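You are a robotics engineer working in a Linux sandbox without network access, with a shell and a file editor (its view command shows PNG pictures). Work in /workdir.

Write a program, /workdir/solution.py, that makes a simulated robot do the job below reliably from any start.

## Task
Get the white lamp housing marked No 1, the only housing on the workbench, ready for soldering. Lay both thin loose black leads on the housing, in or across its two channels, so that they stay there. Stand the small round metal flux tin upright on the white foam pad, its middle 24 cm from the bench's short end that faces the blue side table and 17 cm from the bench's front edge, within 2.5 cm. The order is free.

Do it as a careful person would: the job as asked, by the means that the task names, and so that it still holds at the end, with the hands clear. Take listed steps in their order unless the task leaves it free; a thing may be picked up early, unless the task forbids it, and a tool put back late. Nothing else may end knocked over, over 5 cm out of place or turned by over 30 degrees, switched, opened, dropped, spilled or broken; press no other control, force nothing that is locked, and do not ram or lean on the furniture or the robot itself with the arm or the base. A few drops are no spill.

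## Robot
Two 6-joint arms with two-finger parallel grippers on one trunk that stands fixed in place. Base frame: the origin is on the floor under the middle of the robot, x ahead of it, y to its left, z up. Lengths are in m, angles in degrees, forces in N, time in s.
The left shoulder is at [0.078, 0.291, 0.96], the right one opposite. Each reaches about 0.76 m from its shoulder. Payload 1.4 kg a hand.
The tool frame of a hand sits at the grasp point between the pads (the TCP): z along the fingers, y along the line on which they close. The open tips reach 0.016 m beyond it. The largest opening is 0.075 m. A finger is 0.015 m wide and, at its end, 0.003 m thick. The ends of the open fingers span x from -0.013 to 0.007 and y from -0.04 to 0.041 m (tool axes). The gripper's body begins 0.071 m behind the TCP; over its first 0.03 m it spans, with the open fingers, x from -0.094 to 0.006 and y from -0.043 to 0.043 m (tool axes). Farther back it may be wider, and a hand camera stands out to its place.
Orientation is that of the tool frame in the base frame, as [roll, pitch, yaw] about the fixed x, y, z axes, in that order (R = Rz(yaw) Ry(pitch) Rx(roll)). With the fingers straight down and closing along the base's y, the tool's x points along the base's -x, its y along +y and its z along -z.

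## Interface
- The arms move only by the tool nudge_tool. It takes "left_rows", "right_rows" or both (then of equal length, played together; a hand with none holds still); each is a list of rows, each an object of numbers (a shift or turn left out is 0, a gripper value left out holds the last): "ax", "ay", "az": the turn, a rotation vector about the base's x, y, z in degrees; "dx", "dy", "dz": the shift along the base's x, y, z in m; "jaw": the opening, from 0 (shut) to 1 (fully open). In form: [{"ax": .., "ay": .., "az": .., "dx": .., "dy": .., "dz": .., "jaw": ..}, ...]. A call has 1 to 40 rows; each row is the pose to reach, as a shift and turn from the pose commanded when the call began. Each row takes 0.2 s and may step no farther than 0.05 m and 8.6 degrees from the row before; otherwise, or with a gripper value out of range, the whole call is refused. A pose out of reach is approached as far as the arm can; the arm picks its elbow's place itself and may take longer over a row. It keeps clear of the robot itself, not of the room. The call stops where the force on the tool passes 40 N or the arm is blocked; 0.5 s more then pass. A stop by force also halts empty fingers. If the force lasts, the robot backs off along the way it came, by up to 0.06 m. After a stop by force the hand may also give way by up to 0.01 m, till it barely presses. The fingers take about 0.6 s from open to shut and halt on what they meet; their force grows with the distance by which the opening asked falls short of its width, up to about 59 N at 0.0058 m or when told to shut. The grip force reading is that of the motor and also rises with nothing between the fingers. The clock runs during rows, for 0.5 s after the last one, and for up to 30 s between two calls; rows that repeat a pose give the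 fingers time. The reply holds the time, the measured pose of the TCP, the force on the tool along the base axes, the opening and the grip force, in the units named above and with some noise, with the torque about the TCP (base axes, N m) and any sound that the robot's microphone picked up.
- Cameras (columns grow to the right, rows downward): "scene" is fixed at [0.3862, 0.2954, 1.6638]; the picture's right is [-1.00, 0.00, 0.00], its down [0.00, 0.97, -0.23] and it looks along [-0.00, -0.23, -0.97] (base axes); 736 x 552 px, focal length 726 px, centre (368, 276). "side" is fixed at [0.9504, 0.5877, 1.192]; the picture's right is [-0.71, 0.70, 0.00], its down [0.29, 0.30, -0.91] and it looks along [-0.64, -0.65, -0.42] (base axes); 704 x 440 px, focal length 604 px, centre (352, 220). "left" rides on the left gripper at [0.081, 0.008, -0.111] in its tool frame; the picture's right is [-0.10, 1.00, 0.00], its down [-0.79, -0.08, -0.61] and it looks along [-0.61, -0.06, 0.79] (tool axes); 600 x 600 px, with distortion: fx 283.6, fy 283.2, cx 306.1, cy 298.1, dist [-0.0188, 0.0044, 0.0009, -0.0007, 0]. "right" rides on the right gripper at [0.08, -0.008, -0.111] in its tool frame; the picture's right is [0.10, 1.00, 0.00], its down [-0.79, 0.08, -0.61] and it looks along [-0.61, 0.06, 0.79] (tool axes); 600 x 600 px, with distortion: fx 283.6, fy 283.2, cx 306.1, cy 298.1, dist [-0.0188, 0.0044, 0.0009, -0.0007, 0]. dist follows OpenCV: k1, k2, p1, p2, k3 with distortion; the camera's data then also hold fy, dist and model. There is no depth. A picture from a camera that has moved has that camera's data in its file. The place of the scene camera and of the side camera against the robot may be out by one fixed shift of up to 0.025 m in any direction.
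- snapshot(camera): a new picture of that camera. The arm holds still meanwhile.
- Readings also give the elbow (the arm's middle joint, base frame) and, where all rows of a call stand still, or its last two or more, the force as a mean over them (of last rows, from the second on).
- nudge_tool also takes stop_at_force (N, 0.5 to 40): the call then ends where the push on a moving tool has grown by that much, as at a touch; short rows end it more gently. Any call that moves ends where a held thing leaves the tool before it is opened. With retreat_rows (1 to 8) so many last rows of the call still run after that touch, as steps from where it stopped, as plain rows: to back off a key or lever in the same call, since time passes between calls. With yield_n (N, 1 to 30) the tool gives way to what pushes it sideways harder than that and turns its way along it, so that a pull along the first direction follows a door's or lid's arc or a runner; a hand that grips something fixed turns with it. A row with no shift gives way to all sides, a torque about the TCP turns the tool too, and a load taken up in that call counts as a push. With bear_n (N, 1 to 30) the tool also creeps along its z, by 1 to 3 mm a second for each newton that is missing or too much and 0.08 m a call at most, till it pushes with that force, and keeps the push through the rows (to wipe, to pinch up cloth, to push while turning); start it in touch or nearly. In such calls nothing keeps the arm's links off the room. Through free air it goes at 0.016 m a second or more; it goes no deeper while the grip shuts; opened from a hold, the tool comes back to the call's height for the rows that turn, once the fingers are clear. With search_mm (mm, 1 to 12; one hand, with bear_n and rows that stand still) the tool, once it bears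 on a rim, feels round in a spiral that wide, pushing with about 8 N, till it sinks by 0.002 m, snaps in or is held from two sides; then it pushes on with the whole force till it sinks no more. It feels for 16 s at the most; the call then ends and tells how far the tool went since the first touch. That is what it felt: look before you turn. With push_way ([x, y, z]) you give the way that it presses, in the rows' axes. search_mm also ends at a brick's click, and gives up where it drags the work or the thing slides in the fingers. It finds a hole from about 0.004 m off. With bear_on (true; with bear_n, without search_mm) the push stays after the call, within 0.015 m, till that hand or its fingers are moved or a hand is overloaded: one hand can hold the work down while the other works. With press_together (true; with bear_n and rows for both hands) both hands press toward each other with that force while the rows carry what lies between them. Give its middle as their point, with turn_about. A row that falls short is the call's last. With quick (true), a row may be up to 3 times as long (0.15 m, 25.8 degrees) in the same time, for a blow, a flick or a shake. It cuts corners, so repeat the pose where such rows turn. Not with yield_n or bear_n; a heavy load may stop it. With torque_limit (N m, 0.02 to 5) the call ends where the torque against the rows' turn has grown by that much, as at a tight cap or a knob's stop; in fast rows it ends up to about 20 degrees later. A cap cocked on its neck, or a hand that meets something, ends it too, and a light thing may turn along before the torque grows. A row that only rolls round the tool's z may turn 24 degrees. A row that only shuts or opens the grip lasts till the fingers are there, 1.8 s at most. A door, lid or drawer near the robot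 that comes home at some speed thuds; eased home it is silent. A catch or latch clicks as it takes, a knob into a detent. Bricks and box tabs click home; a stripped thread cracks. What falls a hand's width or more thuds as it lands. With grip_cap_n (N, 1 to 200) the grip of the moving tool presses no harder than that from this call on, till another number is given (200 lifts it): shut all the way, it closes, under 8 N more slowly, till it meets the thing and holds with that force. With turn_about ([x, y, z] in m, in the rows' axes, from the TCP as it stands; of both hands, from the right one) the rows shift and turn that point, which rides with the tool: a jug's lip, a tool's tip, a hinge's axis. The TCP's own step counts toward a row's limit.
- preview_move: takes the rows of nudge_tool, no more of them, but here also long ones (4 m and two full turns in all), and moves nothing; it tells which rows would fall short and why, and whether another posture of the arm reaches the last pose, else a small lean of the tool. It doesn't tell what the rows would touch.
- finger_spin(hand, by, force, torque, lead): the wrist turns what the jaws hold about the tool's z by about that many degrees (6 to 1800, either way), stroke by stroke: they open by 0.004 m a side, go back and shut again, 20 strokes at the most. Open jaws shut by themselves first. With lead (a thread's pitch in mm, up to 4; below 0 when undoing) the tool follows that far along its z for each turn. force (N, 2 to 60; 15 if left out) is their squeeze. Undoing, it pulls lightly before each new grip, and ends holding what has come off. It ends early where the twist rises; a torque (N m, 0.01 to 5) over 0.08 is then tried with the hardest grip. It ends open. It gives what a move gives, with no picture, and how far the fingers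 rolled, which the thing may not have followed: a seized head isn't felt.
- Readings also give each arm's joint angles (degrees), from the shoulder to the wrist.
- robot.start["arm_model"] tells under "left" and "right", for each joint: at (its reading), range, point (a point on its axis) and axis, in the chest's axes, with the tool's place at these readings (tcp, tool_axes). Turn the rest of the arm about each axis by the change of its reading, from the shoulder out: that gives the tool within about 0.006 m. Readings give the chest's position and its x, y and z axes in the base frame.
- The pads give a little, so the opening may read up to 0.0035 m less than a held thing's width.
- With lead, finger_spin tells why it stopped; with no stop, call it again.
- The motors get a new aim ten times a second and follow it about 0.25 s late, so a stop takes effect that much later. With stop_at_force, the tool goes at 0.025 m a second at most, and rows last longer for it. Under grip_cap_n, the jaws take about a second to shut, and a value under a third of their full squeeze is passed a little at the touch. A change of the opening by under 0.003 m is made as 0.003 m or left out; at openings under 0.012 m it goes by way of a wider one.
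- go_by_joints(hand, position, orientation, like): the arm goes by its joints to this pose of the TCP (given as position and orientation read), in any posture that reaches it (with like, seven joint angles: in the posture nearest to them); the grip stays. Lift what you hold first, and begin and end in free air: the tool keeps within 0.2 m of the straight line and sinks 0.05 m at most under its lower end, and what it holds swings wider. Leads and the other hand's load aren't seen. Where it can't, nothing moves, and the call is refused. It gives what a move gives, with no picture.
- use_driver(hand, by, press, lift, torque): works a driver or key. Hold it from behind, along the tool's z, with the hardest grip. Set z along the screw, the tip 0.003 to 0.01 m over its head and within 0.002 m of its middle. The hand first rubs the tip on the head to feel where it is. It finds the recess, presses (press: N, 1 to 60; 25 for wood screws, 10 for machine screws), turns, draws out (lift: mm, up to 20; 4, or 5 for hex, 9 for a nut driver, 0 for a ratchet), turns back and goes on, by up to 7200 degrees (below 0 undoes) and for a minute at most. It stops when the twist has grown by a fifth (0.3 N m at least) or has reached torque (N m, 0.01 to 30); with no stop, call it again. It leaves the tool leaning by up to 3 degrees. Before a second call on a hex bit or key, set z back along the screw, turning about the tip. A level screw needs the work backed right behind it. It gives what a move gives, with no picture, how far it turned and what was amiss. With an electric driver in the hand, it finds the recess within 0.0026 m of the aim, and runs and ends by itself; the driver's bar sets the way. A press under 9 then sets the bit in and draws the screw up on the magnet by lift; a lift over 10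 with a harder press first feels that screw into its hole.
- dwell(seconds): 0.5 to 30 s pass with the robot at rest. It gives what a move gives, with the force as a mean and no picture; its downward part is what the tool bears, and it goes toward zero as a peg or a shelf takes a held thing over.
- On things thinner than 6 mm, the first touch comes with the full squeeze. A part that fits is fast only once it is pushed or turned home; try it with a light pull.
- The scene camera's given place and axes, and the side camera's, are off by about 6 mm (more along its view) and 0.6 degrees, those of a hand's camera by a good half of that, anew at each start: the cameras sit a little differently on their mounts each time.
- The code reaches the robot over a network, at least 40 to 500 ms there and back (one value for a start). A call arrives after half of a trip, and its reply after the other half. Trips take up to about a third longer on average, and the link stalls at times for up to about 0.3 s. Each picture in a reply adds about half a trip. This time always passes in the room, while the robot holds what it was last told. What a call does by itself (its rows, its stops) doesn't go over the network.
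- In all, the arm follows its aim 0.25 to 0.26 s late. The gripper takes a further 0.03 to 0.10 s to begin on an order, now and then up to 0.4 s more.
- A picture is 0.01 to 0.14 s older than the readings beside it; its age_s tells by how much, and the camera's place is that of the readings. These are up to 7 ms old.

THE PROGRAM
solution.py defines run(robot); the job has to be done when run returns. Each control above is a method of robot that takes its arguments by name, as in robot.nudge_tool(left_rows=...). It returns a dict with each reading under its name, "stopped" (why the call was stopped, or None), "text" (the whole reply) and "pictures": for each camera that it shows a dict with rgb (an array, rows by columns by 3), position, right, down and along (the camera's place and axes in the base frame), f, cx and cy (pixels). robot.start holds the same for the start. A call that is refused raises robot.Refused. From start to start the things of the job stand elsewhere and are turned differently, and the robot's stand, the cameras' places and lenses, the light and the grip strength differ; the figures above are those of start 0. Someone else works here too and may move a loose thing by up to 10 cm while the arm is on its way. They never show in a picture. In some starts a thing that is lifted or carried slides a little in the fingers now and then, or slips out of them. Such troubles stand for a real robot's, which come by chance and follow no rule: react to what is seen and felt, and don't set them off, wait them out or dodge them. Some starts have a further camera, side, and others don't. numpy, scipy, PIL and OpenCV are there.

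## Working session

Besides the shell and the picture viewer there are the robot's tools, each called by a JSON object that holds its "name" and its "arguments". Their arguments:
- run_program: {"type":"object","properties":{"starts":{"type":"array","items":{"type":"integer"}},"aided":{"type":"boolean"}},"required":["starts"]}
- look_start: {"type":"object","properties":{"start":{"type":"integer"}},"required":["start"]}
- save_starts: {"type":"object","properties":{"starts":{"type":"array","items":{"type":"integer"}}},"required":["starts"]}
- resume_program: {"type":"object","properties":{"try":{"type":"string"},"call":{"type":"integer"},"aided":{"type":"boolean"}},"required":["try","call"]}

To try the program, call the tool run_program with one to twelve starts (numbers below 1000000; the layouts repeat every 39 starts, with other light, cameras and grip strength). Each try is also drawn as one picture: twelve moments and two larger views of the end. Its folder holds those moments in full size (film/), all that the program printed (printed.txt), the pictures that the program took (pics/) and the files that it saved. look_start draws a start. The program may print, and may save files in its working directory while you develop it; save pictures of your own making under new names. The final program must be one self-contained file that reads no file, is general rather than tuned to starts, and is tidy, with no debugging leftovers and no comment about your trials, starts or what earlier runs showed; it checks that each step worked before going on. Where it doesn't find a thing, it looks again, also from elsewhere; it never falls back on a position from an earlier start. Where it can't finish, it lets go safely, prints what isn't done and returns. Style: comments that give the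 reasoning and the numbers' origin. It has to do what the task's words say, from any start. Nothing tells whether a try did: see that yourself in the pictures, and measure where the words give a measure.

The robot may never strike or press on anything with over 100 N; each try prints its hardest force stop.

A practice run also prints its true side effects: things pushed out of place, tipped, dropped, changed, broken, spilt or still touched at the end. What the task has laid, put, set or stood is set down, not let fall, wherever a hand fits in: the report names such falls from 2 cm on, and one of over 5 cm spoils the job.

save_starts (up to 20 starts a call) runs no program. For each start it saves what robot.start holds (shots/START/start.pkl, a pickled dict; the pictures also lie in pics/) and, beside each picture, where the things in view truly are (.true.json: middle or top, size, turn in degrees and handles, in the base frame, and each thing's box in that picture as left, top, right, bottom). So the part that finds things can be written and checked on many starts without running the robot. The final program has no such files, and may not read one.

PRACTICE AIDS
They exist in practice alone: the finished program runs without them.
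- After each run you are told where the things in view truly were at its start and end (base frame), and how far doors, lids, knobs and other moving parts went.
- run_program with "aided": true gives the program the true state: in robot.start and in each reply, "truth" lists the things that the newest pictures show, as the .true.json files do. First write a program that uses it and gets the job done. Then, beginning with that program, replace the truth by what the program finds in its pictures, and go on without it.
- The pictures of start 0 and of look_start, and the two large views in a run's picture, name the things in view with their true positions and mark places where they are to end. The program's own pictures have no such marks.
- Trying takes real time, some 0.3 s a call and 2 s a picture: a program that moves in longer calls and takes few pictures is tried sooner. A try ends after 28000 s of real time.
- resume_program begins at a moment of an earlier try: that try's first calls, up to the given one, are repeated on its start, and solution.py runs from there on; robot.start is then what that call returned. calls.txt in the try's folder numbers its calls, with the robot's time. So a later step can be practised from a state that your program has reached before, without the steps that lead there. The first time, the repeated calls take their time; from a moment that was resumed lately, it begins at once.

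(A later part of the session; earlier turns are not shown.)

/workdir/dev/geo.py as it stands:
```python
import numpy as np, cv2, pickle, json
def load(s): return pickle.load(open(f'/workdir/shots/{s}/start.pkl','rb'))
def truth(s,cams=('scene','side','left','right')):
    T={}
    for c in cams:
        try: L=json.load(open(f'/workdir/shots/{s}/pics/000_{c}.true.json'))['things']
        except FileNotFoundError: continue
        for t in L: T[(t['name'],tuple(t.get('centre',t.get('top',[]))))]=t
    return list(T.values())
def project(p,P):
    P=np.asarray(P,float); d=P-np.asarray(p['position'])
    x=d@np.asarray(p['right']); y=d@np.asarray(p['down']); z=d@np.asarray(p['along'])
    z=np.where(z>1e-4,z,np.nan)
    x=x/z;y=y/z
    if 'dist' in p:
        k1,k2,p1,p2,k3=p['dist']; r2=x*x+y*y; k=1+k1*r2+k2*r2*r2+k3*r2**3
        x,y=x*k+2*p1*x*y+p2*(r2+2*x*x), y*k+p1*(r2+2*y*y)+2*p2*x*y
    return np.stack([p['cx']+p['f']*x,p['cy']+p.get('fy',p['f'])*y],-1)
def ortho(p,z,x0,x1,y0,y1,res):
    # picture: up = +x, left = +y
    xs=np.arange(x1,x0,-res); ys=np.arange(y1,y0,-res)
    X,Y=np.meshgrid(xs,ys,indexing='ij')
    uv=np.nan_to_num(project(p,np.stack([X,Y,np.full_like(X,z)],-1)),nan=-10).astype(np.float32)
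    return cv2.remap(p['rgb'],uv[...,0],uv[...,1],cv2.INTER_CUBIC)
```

```bash
cd /workdir; cat src/g_job.py; cat dev/build.py dev/lib.py dev/show.py
```

```text
GOAL_FROM_END, GOAL_FROM_FRONT = 0.24, 0.17


class Job:
    def __init__(self, robot):
        self.robot = robot
        self.left, self.right = self.hands = Hand(robot, "left"), Hand(robot, "right")
        self.shift = np.zeros(3)
        self.bench = self.housing = self.stand = self.tin = None
        self.cable, self.loose, self.laid = np.zeros((0, 3)), [], []

    def scene(self):
        return View(self.robot.snapshot(camera="scene")["pictures"]["scene"], self.shift)

    def obstacles(self, but=None):
        parts = [(0.003, self.cable), (0.0, np.zeros((1, 3)))]
        if self.housing is not None:
            body = box(np.r_[-FLANGE, BENCH_Z - HOUSING_Z], np.r_[FLANGE, 0.0], 0.006)
            parts.append((0.0, placed(body, self.housing[None])[0]))
        if self.stand is not None:
            parts += [(radius, placed(polyline(rod), self.stand[None])[0]) for radius, rod in STAND_RODS]
            parts.append((0.0, placed(box(np.r_[-PLATE, BENCH_Z], np.r_[PLATE, PLATE_Z], 0.006), self.stand[None])[0]))
        if self.tin is not None and self.tin is not but:
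            parts.append((0.0, tin_points(self.tin)))
        parts += [(0.004, at_height(line, LEAD_Z)) for line in self.loose if line is not but]
        parts += [(0.004, at_height(line, HOUSING_Z + 0.004)) for line in self.laid]
        return Obstacles(parts)

    def travel(self, hand, goal, obstacles, jaw=None):
        """Go to a posture: up, across at the lowest height that is clear for the hand and its load, and down."""
        chain, points = hand.chain, hand_points(max(hand.opening, jaw or 0))
        if hand.load is not None:
            points = np.vstack([points, hand.load])
        tip = chain.forward(goal[None])[0][0]
        for height in np.arange(0.80, 1.0, 0.012):
            up = chain.line(hand.q, at_height(hand.tip, max(height, hand.tip[2])))
            down = chain.line(goal, at_height(tip, max(height, tip[2])))
            across = chain.sweep(up[-1], down[-1], 0.035 if hand.load is None else 0.02)
            tips, Rs = chain.forward(across)
            if tips[:, 2].min() > 0.795 and obstacles.gap(points, tips, Rs).min() > 0.013:
                break
        D(' travel', hand.name, 'to', tip, 'at', height)  #D
        hand.follow(np.vstack([up, across, down[-2::-1], goal]), jaw)

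    def go(self, hand, tip, R, obstacles, jaw=None):
        self.travel(hand, hand.chain.solve(tip, R)[0][0], obstacles, jaw)

    def park(self):
        for hand in self.hands:
            if np.abs(hand.q - hand.rest).max() > 5:
                self.travel(hand, hand.rest, self.obstacles())

    def sight_housing(self, hand):
        """The housing's middle as a hand above it sees it, or None."""
        pose = find_housing(hand.view(), [self.housing[:2] - 0.14, self.housing[:2] + 0.14], 3.0)
        if pose is not None:
            return hand.tip + (pose[:3] - hand.tip) @ Rotation.from_euler("xy", pose[4:], degrees=True).as_matrix()

    def prepare(self):
        shots = [[(View(self.robot.start["pictures"][hand.name]), hand.tip, hand.R)] for hand in self.hands]
        self.park()
        for hand, earlier in zip(self.hands, shots):
            hand.calibrate(earlier + [(hand.view(), hand.tip, hand.R)])
            D('mount', hand.name, hand.mount)  #D
        for _ in range(3):
            view = self.scene()
            self.housing = find_housing(view)
            if self.housing is None:
                continue
            self.shift = self.shift + (HOUSING_Z - self.housing[2]) * UP
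            self.housing[2] = HOUSING_Z
            offset = self.housing[:3] - self.left.chain.points[0]
            lean = np.interp(np.linalg.norm(offset[:2]), [0.45, 0.62], [15, 38])
            self.go(self.left, self.housing[:3] + 0.08 * UP, attitude(bearing(offset) + 20, lean), self.obstacles(), 0.01)
            seen = self.sight_housing(self.left)
            self.park()
            again = find_housing(self.scene())
            if seen is not None and again is not None and np.linalg.norm((again - self.housing)[:2]) < 0.008:
                self.shift[:2] += (seen - self.housing[:3])[:2]
                D('shift', self.shift, 'seen', seen)  #D
                return

    def survey(self):
        self.park()
        view = self.scene()
        self.bench = self.bench or find_bench(view)
        housing = find_housing(view)
        if housing is not None:
            self.housing = np.r_[raised(view, housing[:2], housing[2], HOUSING_Z), HOUSING_Z, housing[3:]]
        stand = find_stand(view, self.bench)
        self.stand = self.stand if stand is None else stand
        cable = find_cable(view)
        on_plate = within(self.stand, PLATE, cable, 0.02)
        self.cable = np.vstack([at_height(cable[~on_plate], LEAD_Z), at_height(raised(view, cable[on_plate], LEAD_Z, 0.778), 0.778)])
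        self.cable = self.cable[self.cable[:, 0] < 9]
        self.tin = find_tin(view, WORK_AREA, lambda xy: (PLATE_Z if within(self.stand, PLATE, xy) else PAD_Z) + TIN_HEIGHT)
        chart = Chart(view, LEAD_Z)
        free = on_bench(self.bench, chart.xy, 0.012) & ~within(self.stand, PLATE, chart.xy, 0.006)
        free &= ~within(self.housing, FLANGE, raised(view, chart.xy, LEAD_Z, HOUSING_Z), 0.002)
        self.loose = find_leads(chart, free)
        chart = Chart(view, HOUSING_Z + 0.004, [self.housing[:2] - 0.13, self.housing[:2] + 0.13])
        self.laid = find_leads(chart, within(self.housing, np.array([GASKET[0] - 0.005, 0.09]), chart.xy),
                               self.housing[3] + np.arange(35, 146, 5), 0.7)
        corner, inward, along = self.bench
        self.goal = corner + GOAL_FROM_FRONT * inward + GOAL_FROM_END * along
        D('survey housing', self.housing[:4], 'tin', self.tin, 'goal', self.goal, 'loose', [l[len(l) // 2] for l in self.loose], 'laid', [l[len(l) // 2] for l in self.laid])  #D

    def choose_lead(self):
        best = (np.inf,)
        for line in self.loose[:2 - len(self.laid)]:
            obstacles = self.obstacles(line)
            for hand, extra in ((self.left, 0.0), (self.right, 2.0)):
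                if extra < best[0]:
                    for cost, tip, R, opening, load in lead_grasps(hand, line, obstacles):
                        if cost + extra >= best[0] - 0.3:
                            break
                        total = cost + extra + lead_place(hand, R, load, self.housing, self.laid, obstacles)[0]
                        best = min(best, (total, hand, line, tip, R, opening, load), key=lambda choice: choice[0])
        if np.isinf(best[0]):
            raise Setback("no hand can get at a lead")
        D('lead plan', best[0], best[1].name, best[3], D.yl(best[4]), best[5])  #D
        return best[1:]

    def lay_lead(self):
        hand, line, tip, R, opening, load = self.choose_lead()
        obstacles = self.obstacles(line)
        self.go(hand, tip + 0.06 * UP, R, obstacles, opening)
        for reach, height in ((0.018, 0.022), (0.009, 0.012)):
            shift = track_lead(hand.view(), line, tip[:2], reach)
            if shift is None:
                raise Setback("the lead isn't where it was")
            tip, expected, line = tip + np.r_[shift, 0], line, line + shift
            hand.move(tip + height * UP, R, pace=0.012)
        if not hand.touch_down(PAD_Z - 0.02):
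            raise Setback("the fingers didn't reach the bench")
        hand.grip(0.0)
        D('  gripped', hand.opening)  #D
        if not 0.0008 < hand.opening < 0.0075:
            raise Setback("the fingers didn't close on a lead")
        hand.load = load
        hand.move(hand.tip + 0.04 * UP, pace=0.012)
        for _ in range(3):
            cost, tip, R = lead_place(hand, R, load, self.housing, self.laid, obstacles)
            D('place plan', cost, tip, D.yl(R))  #D
            self.go(hand, tip + 0.055 * UP, R, obstacles)
            seen = self.sight_housing(hand)
            D('  seen', seen)  #D
            if seen is not None and np.linalg.norm((seen - self.housing[:3])[:2]) < 0.02:
                break
            self.survey()
            obstacles = self.obstacles()
        else:
            raise Setback("the housing isn't where it was")
        tip = tip + seen - self.housing[:3]
        hand.move(tip + 0.014 * UP, R, pace=0.012)
        if not hand.touch_down(tip[2] - 0.02):
            raise Setback("the lead didn't come to rest on the housing")
        self.release(hand, 0.016)

    def release(self, hand, opening):
        hand.ease()
        hand.load = None
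        hand.grip(opening)
        hand.move(hand.tip + 0.045 * UP, pace=0.012)

    def choose_pinch(self, obstacles):
        best = (np.inf,)
        for hand in self.hands:
            for cost, side, R in tin_grasps(hand, self.tin, obstacles)[:4]:
                if cost < best[0] - 0.3:
                    more, spot, turned = tin_place(hand, R, side, self.goal, obstacles)
                    best = min(best, (cost + more, hand, side, R, spot, turned), key=lambda choice: choice[0])
        if np.isinf(best[0]):
            raise Setback("no hand can get at the tin")
        D('tin plan', best[0], best[1].name, best[2], D.yl(best[3]), best[4], D.yl(best[5]))  #D
        return best[1:]

    def move_tin(self):
        obstacles = self.obstacles(self.tin)
        hand, side, R, spot, turned = self.choose_pinch(obstacles)
        back, rim = -np.cross(R[:, 1], UP), self.tin
        self.go(hand, wall_point(rim, R, side) + 0.06 * UP + 0.01 * back, R, obstacles, PINCH_OPENING)
        for spread, height in ((0.006, 0.024), (0.003, 0.0)):
            pose, value = fit_tin(hand.view(), rim, [spread] * 3 + [3, 3])
            D('  tin fit', pose, value)  #D
            if value < 0.5 or np.linalg.norm(pose[:3] - rim) > 4 * spread:
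                raise Setback("the tin isn't where it was")
            rim = pose[:3]
            tip = placed(wall_point(np.zeros(3), R, side)[None], pose[None])[0, 0]
            hand.move(tip + height * UP, R, pace=0.008)
        D('  at depth', hand.tip - tip)  #D
        D.peek(hand)  #D
        hand.grip(0.0)
        D('  gripped', hand.opening)  #D
        if not 0.0008 < hand.opening < 0.0075:
            raise Setback("the fingers didn't close on the tin's wall")
        hand.load = (tin_points(rim) - tip) @ R
        hand.move(hand.tip + 0.018 * UP, pace=0.008)
        hand.move(hand.tip + 0.014 * UP + 0.018 * back, pace=0.008)
        D.peek(hand)  #D
        tip = wall_point(spot + rim - self.tin, turned, side)
        self.go(hand, tip + 0.025 * UP, turned, obstacles)
        if not hand.touch_down(tip[2] - 0.025):
            raise Setback("the tin didn't come to rest on the pad")
        self.release(hand, PINCH_OPENING)

    def withdraw(self):
        for hand in self.hands:
            if np.abs(hand.q - hand.rest).max() > 5:
                hand.load = None
                hand.grip(max(hand.opening, PINCH_OPENING))
                hand.move(hand.tip + 0.04 * UP)

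    def work(self):
        self.prepare()
        for _ in range(12):
            self.survey()
            try:
                if len(self.laid) < 2 and self.loose:
                    self.lay_lead()
                elif self.tin is not None and np.linalg.norm(self.tin[:2] - self.goal) > 0.012:
                    self.move_tin()
                else:
                    break
            except Setback as why:
                print("setback:", why)
                D('SETBACK', why)  #D
                self.withdraw()


def run(robot):
    robot = D.begin(robot)  #D
    Job(robot).work()
import glob,sys,re
final=len(sys.argv)>1
t=''.join(open(f).read() for f in sorted(glob.glob('/workdir/src/[a-%s]_*.py'%('x' if final else 'y'))))
if final: t=''.join(l for l in t.splitlines(True) if not l.rstrip().endswith('#D'))
open('/workdir/solution.py','w').write(t); compile(t,'s','exec'); print(len(t.splitlines()),'lines')
import glob,sys,types,pickle,json,time
import numpy as np, cv2
sys.path.insert(0,'/workdir/dev')
from geo import load,truth
from mont import mont
from PIL import Image
np.set_printoptions(precision=3,suppress=True,linewidth=200)
def source(): return ''.join(open(f).read() for f in sorted(glob.glob('/workdir/src/[a-y]_*.py')))
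open('/tmp/sol_dev.py','w').write(source()); sys.path.insert(0,'/tmp')
import sol_dev as S
def pic(path):
    j=json.load(open(path[:-4]+'.json')); j['rgb']=np.array(Image.open(path).convert('RGB')); return j
def off(s):
    h=[t for t in truth(s%39 if s>39 else s) if t['name']=='lamp housing'][0]['centre']; return np.round(np.array(h[:2])-[.444,-.05],2)
def g8(x,g=0.8): return (255*np.clip(x/255.,0,1)**g).astype(np.uint8)
import pickle,sys,glob
sys.path.insert(0,'/workdir/dev')
from mont import mont
from PIL import Image
# usage: show.py run cam(s) cols width [first last]
run,cams,cols,w=sys.argv[1],sys.argv[2].split(','),int(sys.argv[3]),int(sys.argv[4])
fs=[f for f in sorted(glob.glob(f'/workdir/runs/{run}/pics/*.png')) if f.split('_')[-1][:-4] in cams and '/000_' not in f]
if len(sys.argv)>5: fs=fs[int(sys.argv[5]):int(sys.argv[6])]
mont([Image.open(f) for f in fs],cols,'/workdir/view/a.png',w=w,labels=[f.split('/')[-1] for f in fs])
```

```bash
cd /workdir; ls runs runs/010_start3; cat runs/010_start3/log.txt | cut -c1-170
```

```text
runs:
003_start0
004_start0
004_start2
005_start0
006_start0
007_start0
008_start0
009_start17
009_start5
009_start8
010_start3

runs/010_start3:
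calls.pkl
calls.txt
film
film.png
log.txt
pics
printed.txt
solution.py
 travel left to [0.2216 0.5418 0.9987] at 0.8
      #1 t4 l [0.222 0.5414 0.9981] aim [-0.001 0.002 -0.001] F [-1. -2. -2.] op 0.075 
 travel right to [0.2215 -0.5421 0.9987] at 0.8
      #2 t7 r [0.2205 -0.543 1.0005] aim [-0. 0. 0.004] F [1. 0. -2.] op 0.075 
    pic #3 left
mount left [-0.0001 -0.0018 0.0037]
    pic #4 right
mount right [-0.0026 0.0037 -0.0039]
    pic #5 scene
  housing [0.4252 -0.0601 0.7921 91.8118 0. 0.] 0.1429 0.6477
 travel left to [0.4252 -0.0601 0.891] at 0.8
      #6 t15 l [0.4246 -0.0597 0.8885] aim [0.002 -0.003 -0.002] F [-4. 4. -1.] op 0.0099 
    pic #7 left
  housing [0.4408 -0.0474 0.8087 90.0152 0.3218 -1.6765] 0.2048 0.6527
 travel left to [0.2216 0.5418 0.9987] at 0.8
      #8 t21 l [0.2198 0.5384 1.] aim [-0.001 0. 0.001] F [2. 3. 1.] op 0.0099 
    pic #9 scene
  housing [0.425 -0.0602 0.8107 91.7721 0. 0.] 0.1615 0.6476
shift [0.0132 0.0122 0.0189] seen [0.4385 -0.0479 0.8082]
    pic #10 scene
  bench [0.6234 1. 1.] 0.6029 0 0.9279
  housing [0.4383 -0.0479 0.8109 91.7688 0. 0.] 0.1565 0.6477
  stand [0.5921 -0.0697 31.962] 1.577
  tin candidate [0.5782 -0.1066] 0.6698 0.9504
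  lead candidate 1 [0.506 0.16]
    strength 0.9923 length 0.1411
  lead candidate 1 [0.494 0.078]
    strength 0.9916 length 0.1303
  lead candidate 0.7517 [0.668 -0.108]
  lead candidate 0.2056 [0.4503 -0.1019]
survey housing [0.4383 -0.0479 0.811 91.7688] tin [0.5782 -0.1066 0.795] goal [0.5565 0.171] loose ([0.4882 0.1692], [0.5074 0.0738]) laid ()
lead plan 0.25 left [0.4882 0.1692 0.762] (-31, 17) 0.026
 travel left to [0.4882 0.1692 0.822] at 0.8
      #11 t32 l [0.4879 0.1676 0.8202] aim [-0.004 0. -0.007] F [0. 0. 3.] op 0.0259 
    pic #12 left
  track 0.0023 -2 seen 1 cover 1
      #13 t34 l [0.4856 0.1685 0.7811] aim [-0.003 -0. -0.005] F [3. -1. 2.] op 0.0259 
    pic #14 left
  track -0.0006 -2 seen 0.9957 cover 0.9996
      #15 t35 l [0.486 0.1685 0.7726] aim [-0.004 -0.001 -0.007] F [0. 0. 2.] op 0.0259 
      #16 t36 l [0.4856 0.1688 0.7665] aim [-0.004 0. -0.007] F [-1. -0. 2.] op 0.0259 
      #17 t37 l [0.4852 0.168 0.7625] aim [-0.004 0.001 -0.008] F [-3. 2. 3.] op 0.0259 
      #18 t38 l [0.4854 0.1683 0.7608] aim [-0.004 0.001 -0.011] F [-1. 0. 5.] op 0.0259 
      #19 t38 l [0.4855 0.1685 0.7606] aim [-0.005 0. -0.016] F [1. 1. 6.] op 0.0259 
  gripped 0.0024
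      #21 t41 l [0.4853 0.1651 0.8024] aim [0.004 0.001 0.006] F [-0. -0. -3.] op 0.0024 
place plan 0.25 [0.4389 -0.0722 0.811] (-8, 17)
 travel left to [0.4388 -0.0721 0.8659] at 0.8
      #22 t45 l [0.4361 -0.072 0.8647] aim [0.001 -0. -0.004] F [-3. 3. 1.] op 0.0024 
    pic #23 left
  housing [0.4392 -0.0456 0.8095 89.4721 -0.8083 -1.46] 0.2083 0.6478
  seen [0.4378 -0.0448 0.8099]
      #24 t47 l [0.4389 -0.0695 0.8238] aim [0.001 0.001 0.005] F [6. -6. -1.] op 0.0024 
      #25 t48 l [0.4392 -0.0681 0.8193] aim [0.003 -0. 0.005] F [-3. 2. -1.] op 0.0024 
      #26 t49 l [0.4389 -0.0678 0.8128] aim [-0.001 0.002 -0.009] F [-3. 1. 2.] op 0.0024 
      #27 t50 l [0.4389 -0.068 0.8125] aim [-0.001 0.002 -0.013] F [-3. 3. 2.] op 0.0024 
      #28 t50 l [0.4398 -0.0684 0.8121] aim [-0.002 0.002 -0.018] F [2. -3. 6.] op 0.0024 
      #29 t51 l [0.4393 -0.0695 0.8159] aim [0. 0.001 -0.004] F [7. -8. 1.] op 0.0024 
      #31 t54 l [0.4416 -0.0691 0.8631] aim [-0.002 0.001 -0.008] F [-4. 4. 0.] op 0.0163 
 travel left to [0.2216 0.5418 0.9987] at 0.8
      #32 t60 l [0.2209 0.5434 0.9982] aim [-0.002 -0.005 0.003] F [2. 2. 1.] op 0.0163 
    pic #33 scene
  housing [0.438 -0.048 0.8108 91.6581 0. 0.] 0.1611 0.6398
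  stand [0.5922 -0.0696 31.9818] 1.56
  tin candidate [0.5782 -0.1066] 0.6711 0.9468
  lead candidate 1 [0.494 0.078]
    strength 0.9914 length 0.1303
  lead candidate 0.7531 [0.674 -0.114]
  lead candidate 1 [0.44 -0.07]
    strength 0.9737 length 0.1301
  lead candidate 0.2705 [0.45 -0.102]
survey housing [0.438 -0.048 0.811 91.6581] tin [0.5782 -0.1066 0.795] goal [0.5565 0.171] loose ([0.5074 0.0738]) laid ([0.438 -0.0699])
lead plan 4.815e-31 left [0.5074 0.0738 0.762] (-17, 17) 0.026
 travel left to [0.5074 0.0738 0.822] at 0.8
      #34 t68 l [0.5071 0.0745 0.8209] aim [0.002 -0.003 -0.004] F [-12. 6. -0.] op 0.0264 
    pic #35 left
  track 0.0009 -2 seen 1 cover 0.9854
      #36 t70 l [0.5053 0.0718 0.7829] aim [-0.003 0.001 -0.008] F [3. -1. 2.] op 0.0264 
    pic #37 left
  track 0.0008 -2 seen 1 cover 0.9776
      #38 t71 l [0.5072 0.0726 0.7725] aim [0.002 -0. -0.003] F [-8. 4. -0.] op 0.0264 
      #39 t72 l [0.5078 0.0711 0.7671] aim [-0.005 0.002 -0.009] F [-7. 4. 1.] op 0.0264 
      #40 t73 l [0.5069 0.0737 0.762] aim [-0.003 0.002 -0.009] F [-5. 2. 2.] op 0.0264 
      #41 t73 l [0.5067 0.0734 0.762] aim [-0.003 0.003 -0.014] F [1. -1. 4.] op 0.0264 
      #42 t74 l [0.5065 0.0731 0.7616] aim [-0.003 0.003 -0.018] F [6. -3. 5.] op 0.0262 
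  gripped 0.0026
      #44 t77 l [0.5091 0.0703 0.8025] aim [0.003 0.002 0.008] F [-0. -0. -2.] op 0.0026 
place plan 4.815e-31 [0.4365 -0.0281 0.811] (-4, 17)
 travel left to [0.4364 -0.0281 0.866] at 0.8
      #45 t80 l [0.437 -0.0278 0.8705] aim [0. -0.003 0.005] F [1. 1. -2.] op 0.0026 
    pic #46 left
  housing [0.4377 -0.0484 0.8108 90.191 0.7169 -1.366] 0.2088 0.6532
  seen [0.4363 -0.0492 0.8111]
      #47 t82 l [0.4347 -0.0287 0.8248] aim [-0.003 0. -0.009] F [-5. 5. 1.] op 0.0026 
      #48 t82 l [0.4356 -0.0269 0.8193] aim [-0.002 0.003 -0.009] F [-1. 0. 1.] op 0.0026 
      #49 t83 l [0.4352 -0.0282 0.815] aim [-0.002 0.003 -0.009] F [-4. 5. 1.] op 0.0026 
      #50 t84 l [0.4359 -0.0275 0.8105] aim [-0.003 0.002 -0.01] F [2. -2. 2.] op 0.0026 
      #51 t85 l [0.4346 -0.0291 0.8101] aim [-0.003 0.002 -0.015] F [1. -1. 4.] op 0.0026 
      #52 t86 l [0.4354 -0.0282 0.8098] aim [-0.003 0.003 -0.019] F [1. -0. 7.] op 0.0026 
      #53 t86 l [0.4351 -0.0289 0.8109] aim [0. 0.001 -0.001] F [4. -2. -2.] op 0.0026 
      #55 t89 l [0.4365 -0.0281 0.8559] aim [0. -0.002 0.009] F [2. 0. -2.] op 0.0157 
 travel left to [0.2216 0.5418 0.9987] at 0.8
      #56 t94 l [0.221 0.5417 0.9983] aim [-0.002 -0.003 0.003] F [3. 5. 2.] op 0.0157 
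    pic #57 scene
  housing [0.438 -0.0482 0.8107 91.6659 0. 0.] 0.1661 0.6238
  stand [0.592 -0.0696 31.9589] 1.56
  tin candidate [0.5782 -0.1066] 0.6707 0.9547
  lead candidate 0.7526 [0.674 -0.114]
  lead candidate 1 [0.4461 -0.0681]
    strength 0.964 length 0.1322
  lead candidate 1 [0.4261 -0.0201]
    strength 0.9744 length 0.1225
  lead candidate 0.2477 [0.4501 -0.1021]
survey housing [0.4381 -0.0481 0.811 91.6659] tin [0.5782 -0.1066 0.795] goal [0.5565 0.171] loose () laid ([0.44 -0.07], [0.434 -0.0221])
tin plan 3.502 right 1 (48, 49) [0.5565 0.171 0.785] (48, 49)
 travel right to [0.5499 -0.0946 0.845] at 0.908
      #58 t106 r [0.548 -0.0913 0.8409] aim [-0.002 -0.002 -0.005] F [-2. -0. 2.] op 0.021 
    pic #59 right
  tin fit [0.5872 -0.108 0.792 0. -2.3376 0.289] 0.761
      #60 t108 r [0.5665 -0.0894 0.8056] aim [0.002 -0.001 -0.004] F [-2. -0. 1.] op 0.021 
    pic #61 right
  tin fit [0.5882 -0.1083 0.7917 0. -2.2709 0.7446] 0.7695
      #62 t110 r [0.5648 -0.0915 0.7801] aim [-0.003 -0. -0.009] F [-1. 0. 2.] op 0.021 
  at depth [-0.0017 -0.0021 -0.0011]
    pic #63 right
  gripped 0.0045
      #65 t112 r [0.5655 -0.0917 0.7966] aim [0.005 0.002 0.013] F [0. 1. -3.] op 0.004 
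      #66 t114 r [0.5532 -0.1061 0.8089] aim [-0.001 -0.001 0.006] F [5. 2. -3.] op 0.004 
    pic #67 right
 travel right to [0.545 0.1886 0.7967] at 0.908
      #68 t120 r [0.5426 0.1909 0.7999] aim [-0.001 -0.003 -0.016] F [-12. -11. 2.] op 0.004 
      #69 t121 r [0.5395 0.1897 0.7928] aim [-0.001 0. -0.01] F [-3. -4. 1.] op 0.004 
      #70 t122 r [0.5391 0.1895 0.7865] aim [-0. 0. -0.009] F [-4. -4. 1.] op 0.004 
      #71 t122 r [0.5422 0.1897 0.7865] aim [-0.001 -0.003 -0.014] F [-1. -2. 3.] op 0.0038 
      #72 t123 r [0.5422 0.1927 0.7859] aim [-0.004 -0.003 -0.019] F [-11. -11. 5.] op 0.0038 
      #73 t124 r [0.545 0.1952 0.7863] aim [-0.007 -0.006 -0.024] F [-3. -4. 4.] op 0.0038 
      #74 t125 r [0.5455 0.1947 0.7871] aim [-0.001 0. -0.001] F [-5. -7. 1.] op 0.0038 
      #76 t128 r [0.5469 0.1943 0.8307] aim [-0. 0.003 0.014] F [2. 1. -2.] op 0.021 
 travel right to [0.2215 -0.5421 0.9987] at 0.872
      #77 t135 r [0.2166 -0.5429 0.9963] aim [0.001 0.003 0.005] F [3. -4. 2.] op 0.021 
    pic #78 scene
  housing [0.438 -0.0482 0.8107 91.6507 0. 0.] 0.1622 0.6243
  stand [0.5921 -0.0695 31.9379] 1.549
  tin candidate [0.5566 0.1743] 0.6917 0.9865
  lead candidate 0.7639 [0.666 -0.108]
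  lead candidate 1 [0.4461 -0.0682]
    strength 0.958 length 0.1342
  lead candidate 1 [0.4261 -0.0202]
    strength 0.9813 length 0.1205
  lead candidate 0.2583 [0.4341 -0.1042]
survey housing [0.4381 -0.0482 0.811 91.6507] tin [0.5566 0.1743 0.785] goal [0.5565 0.171] loose () laid ([0.44 -0.07], [0.434 -0.0221])
```

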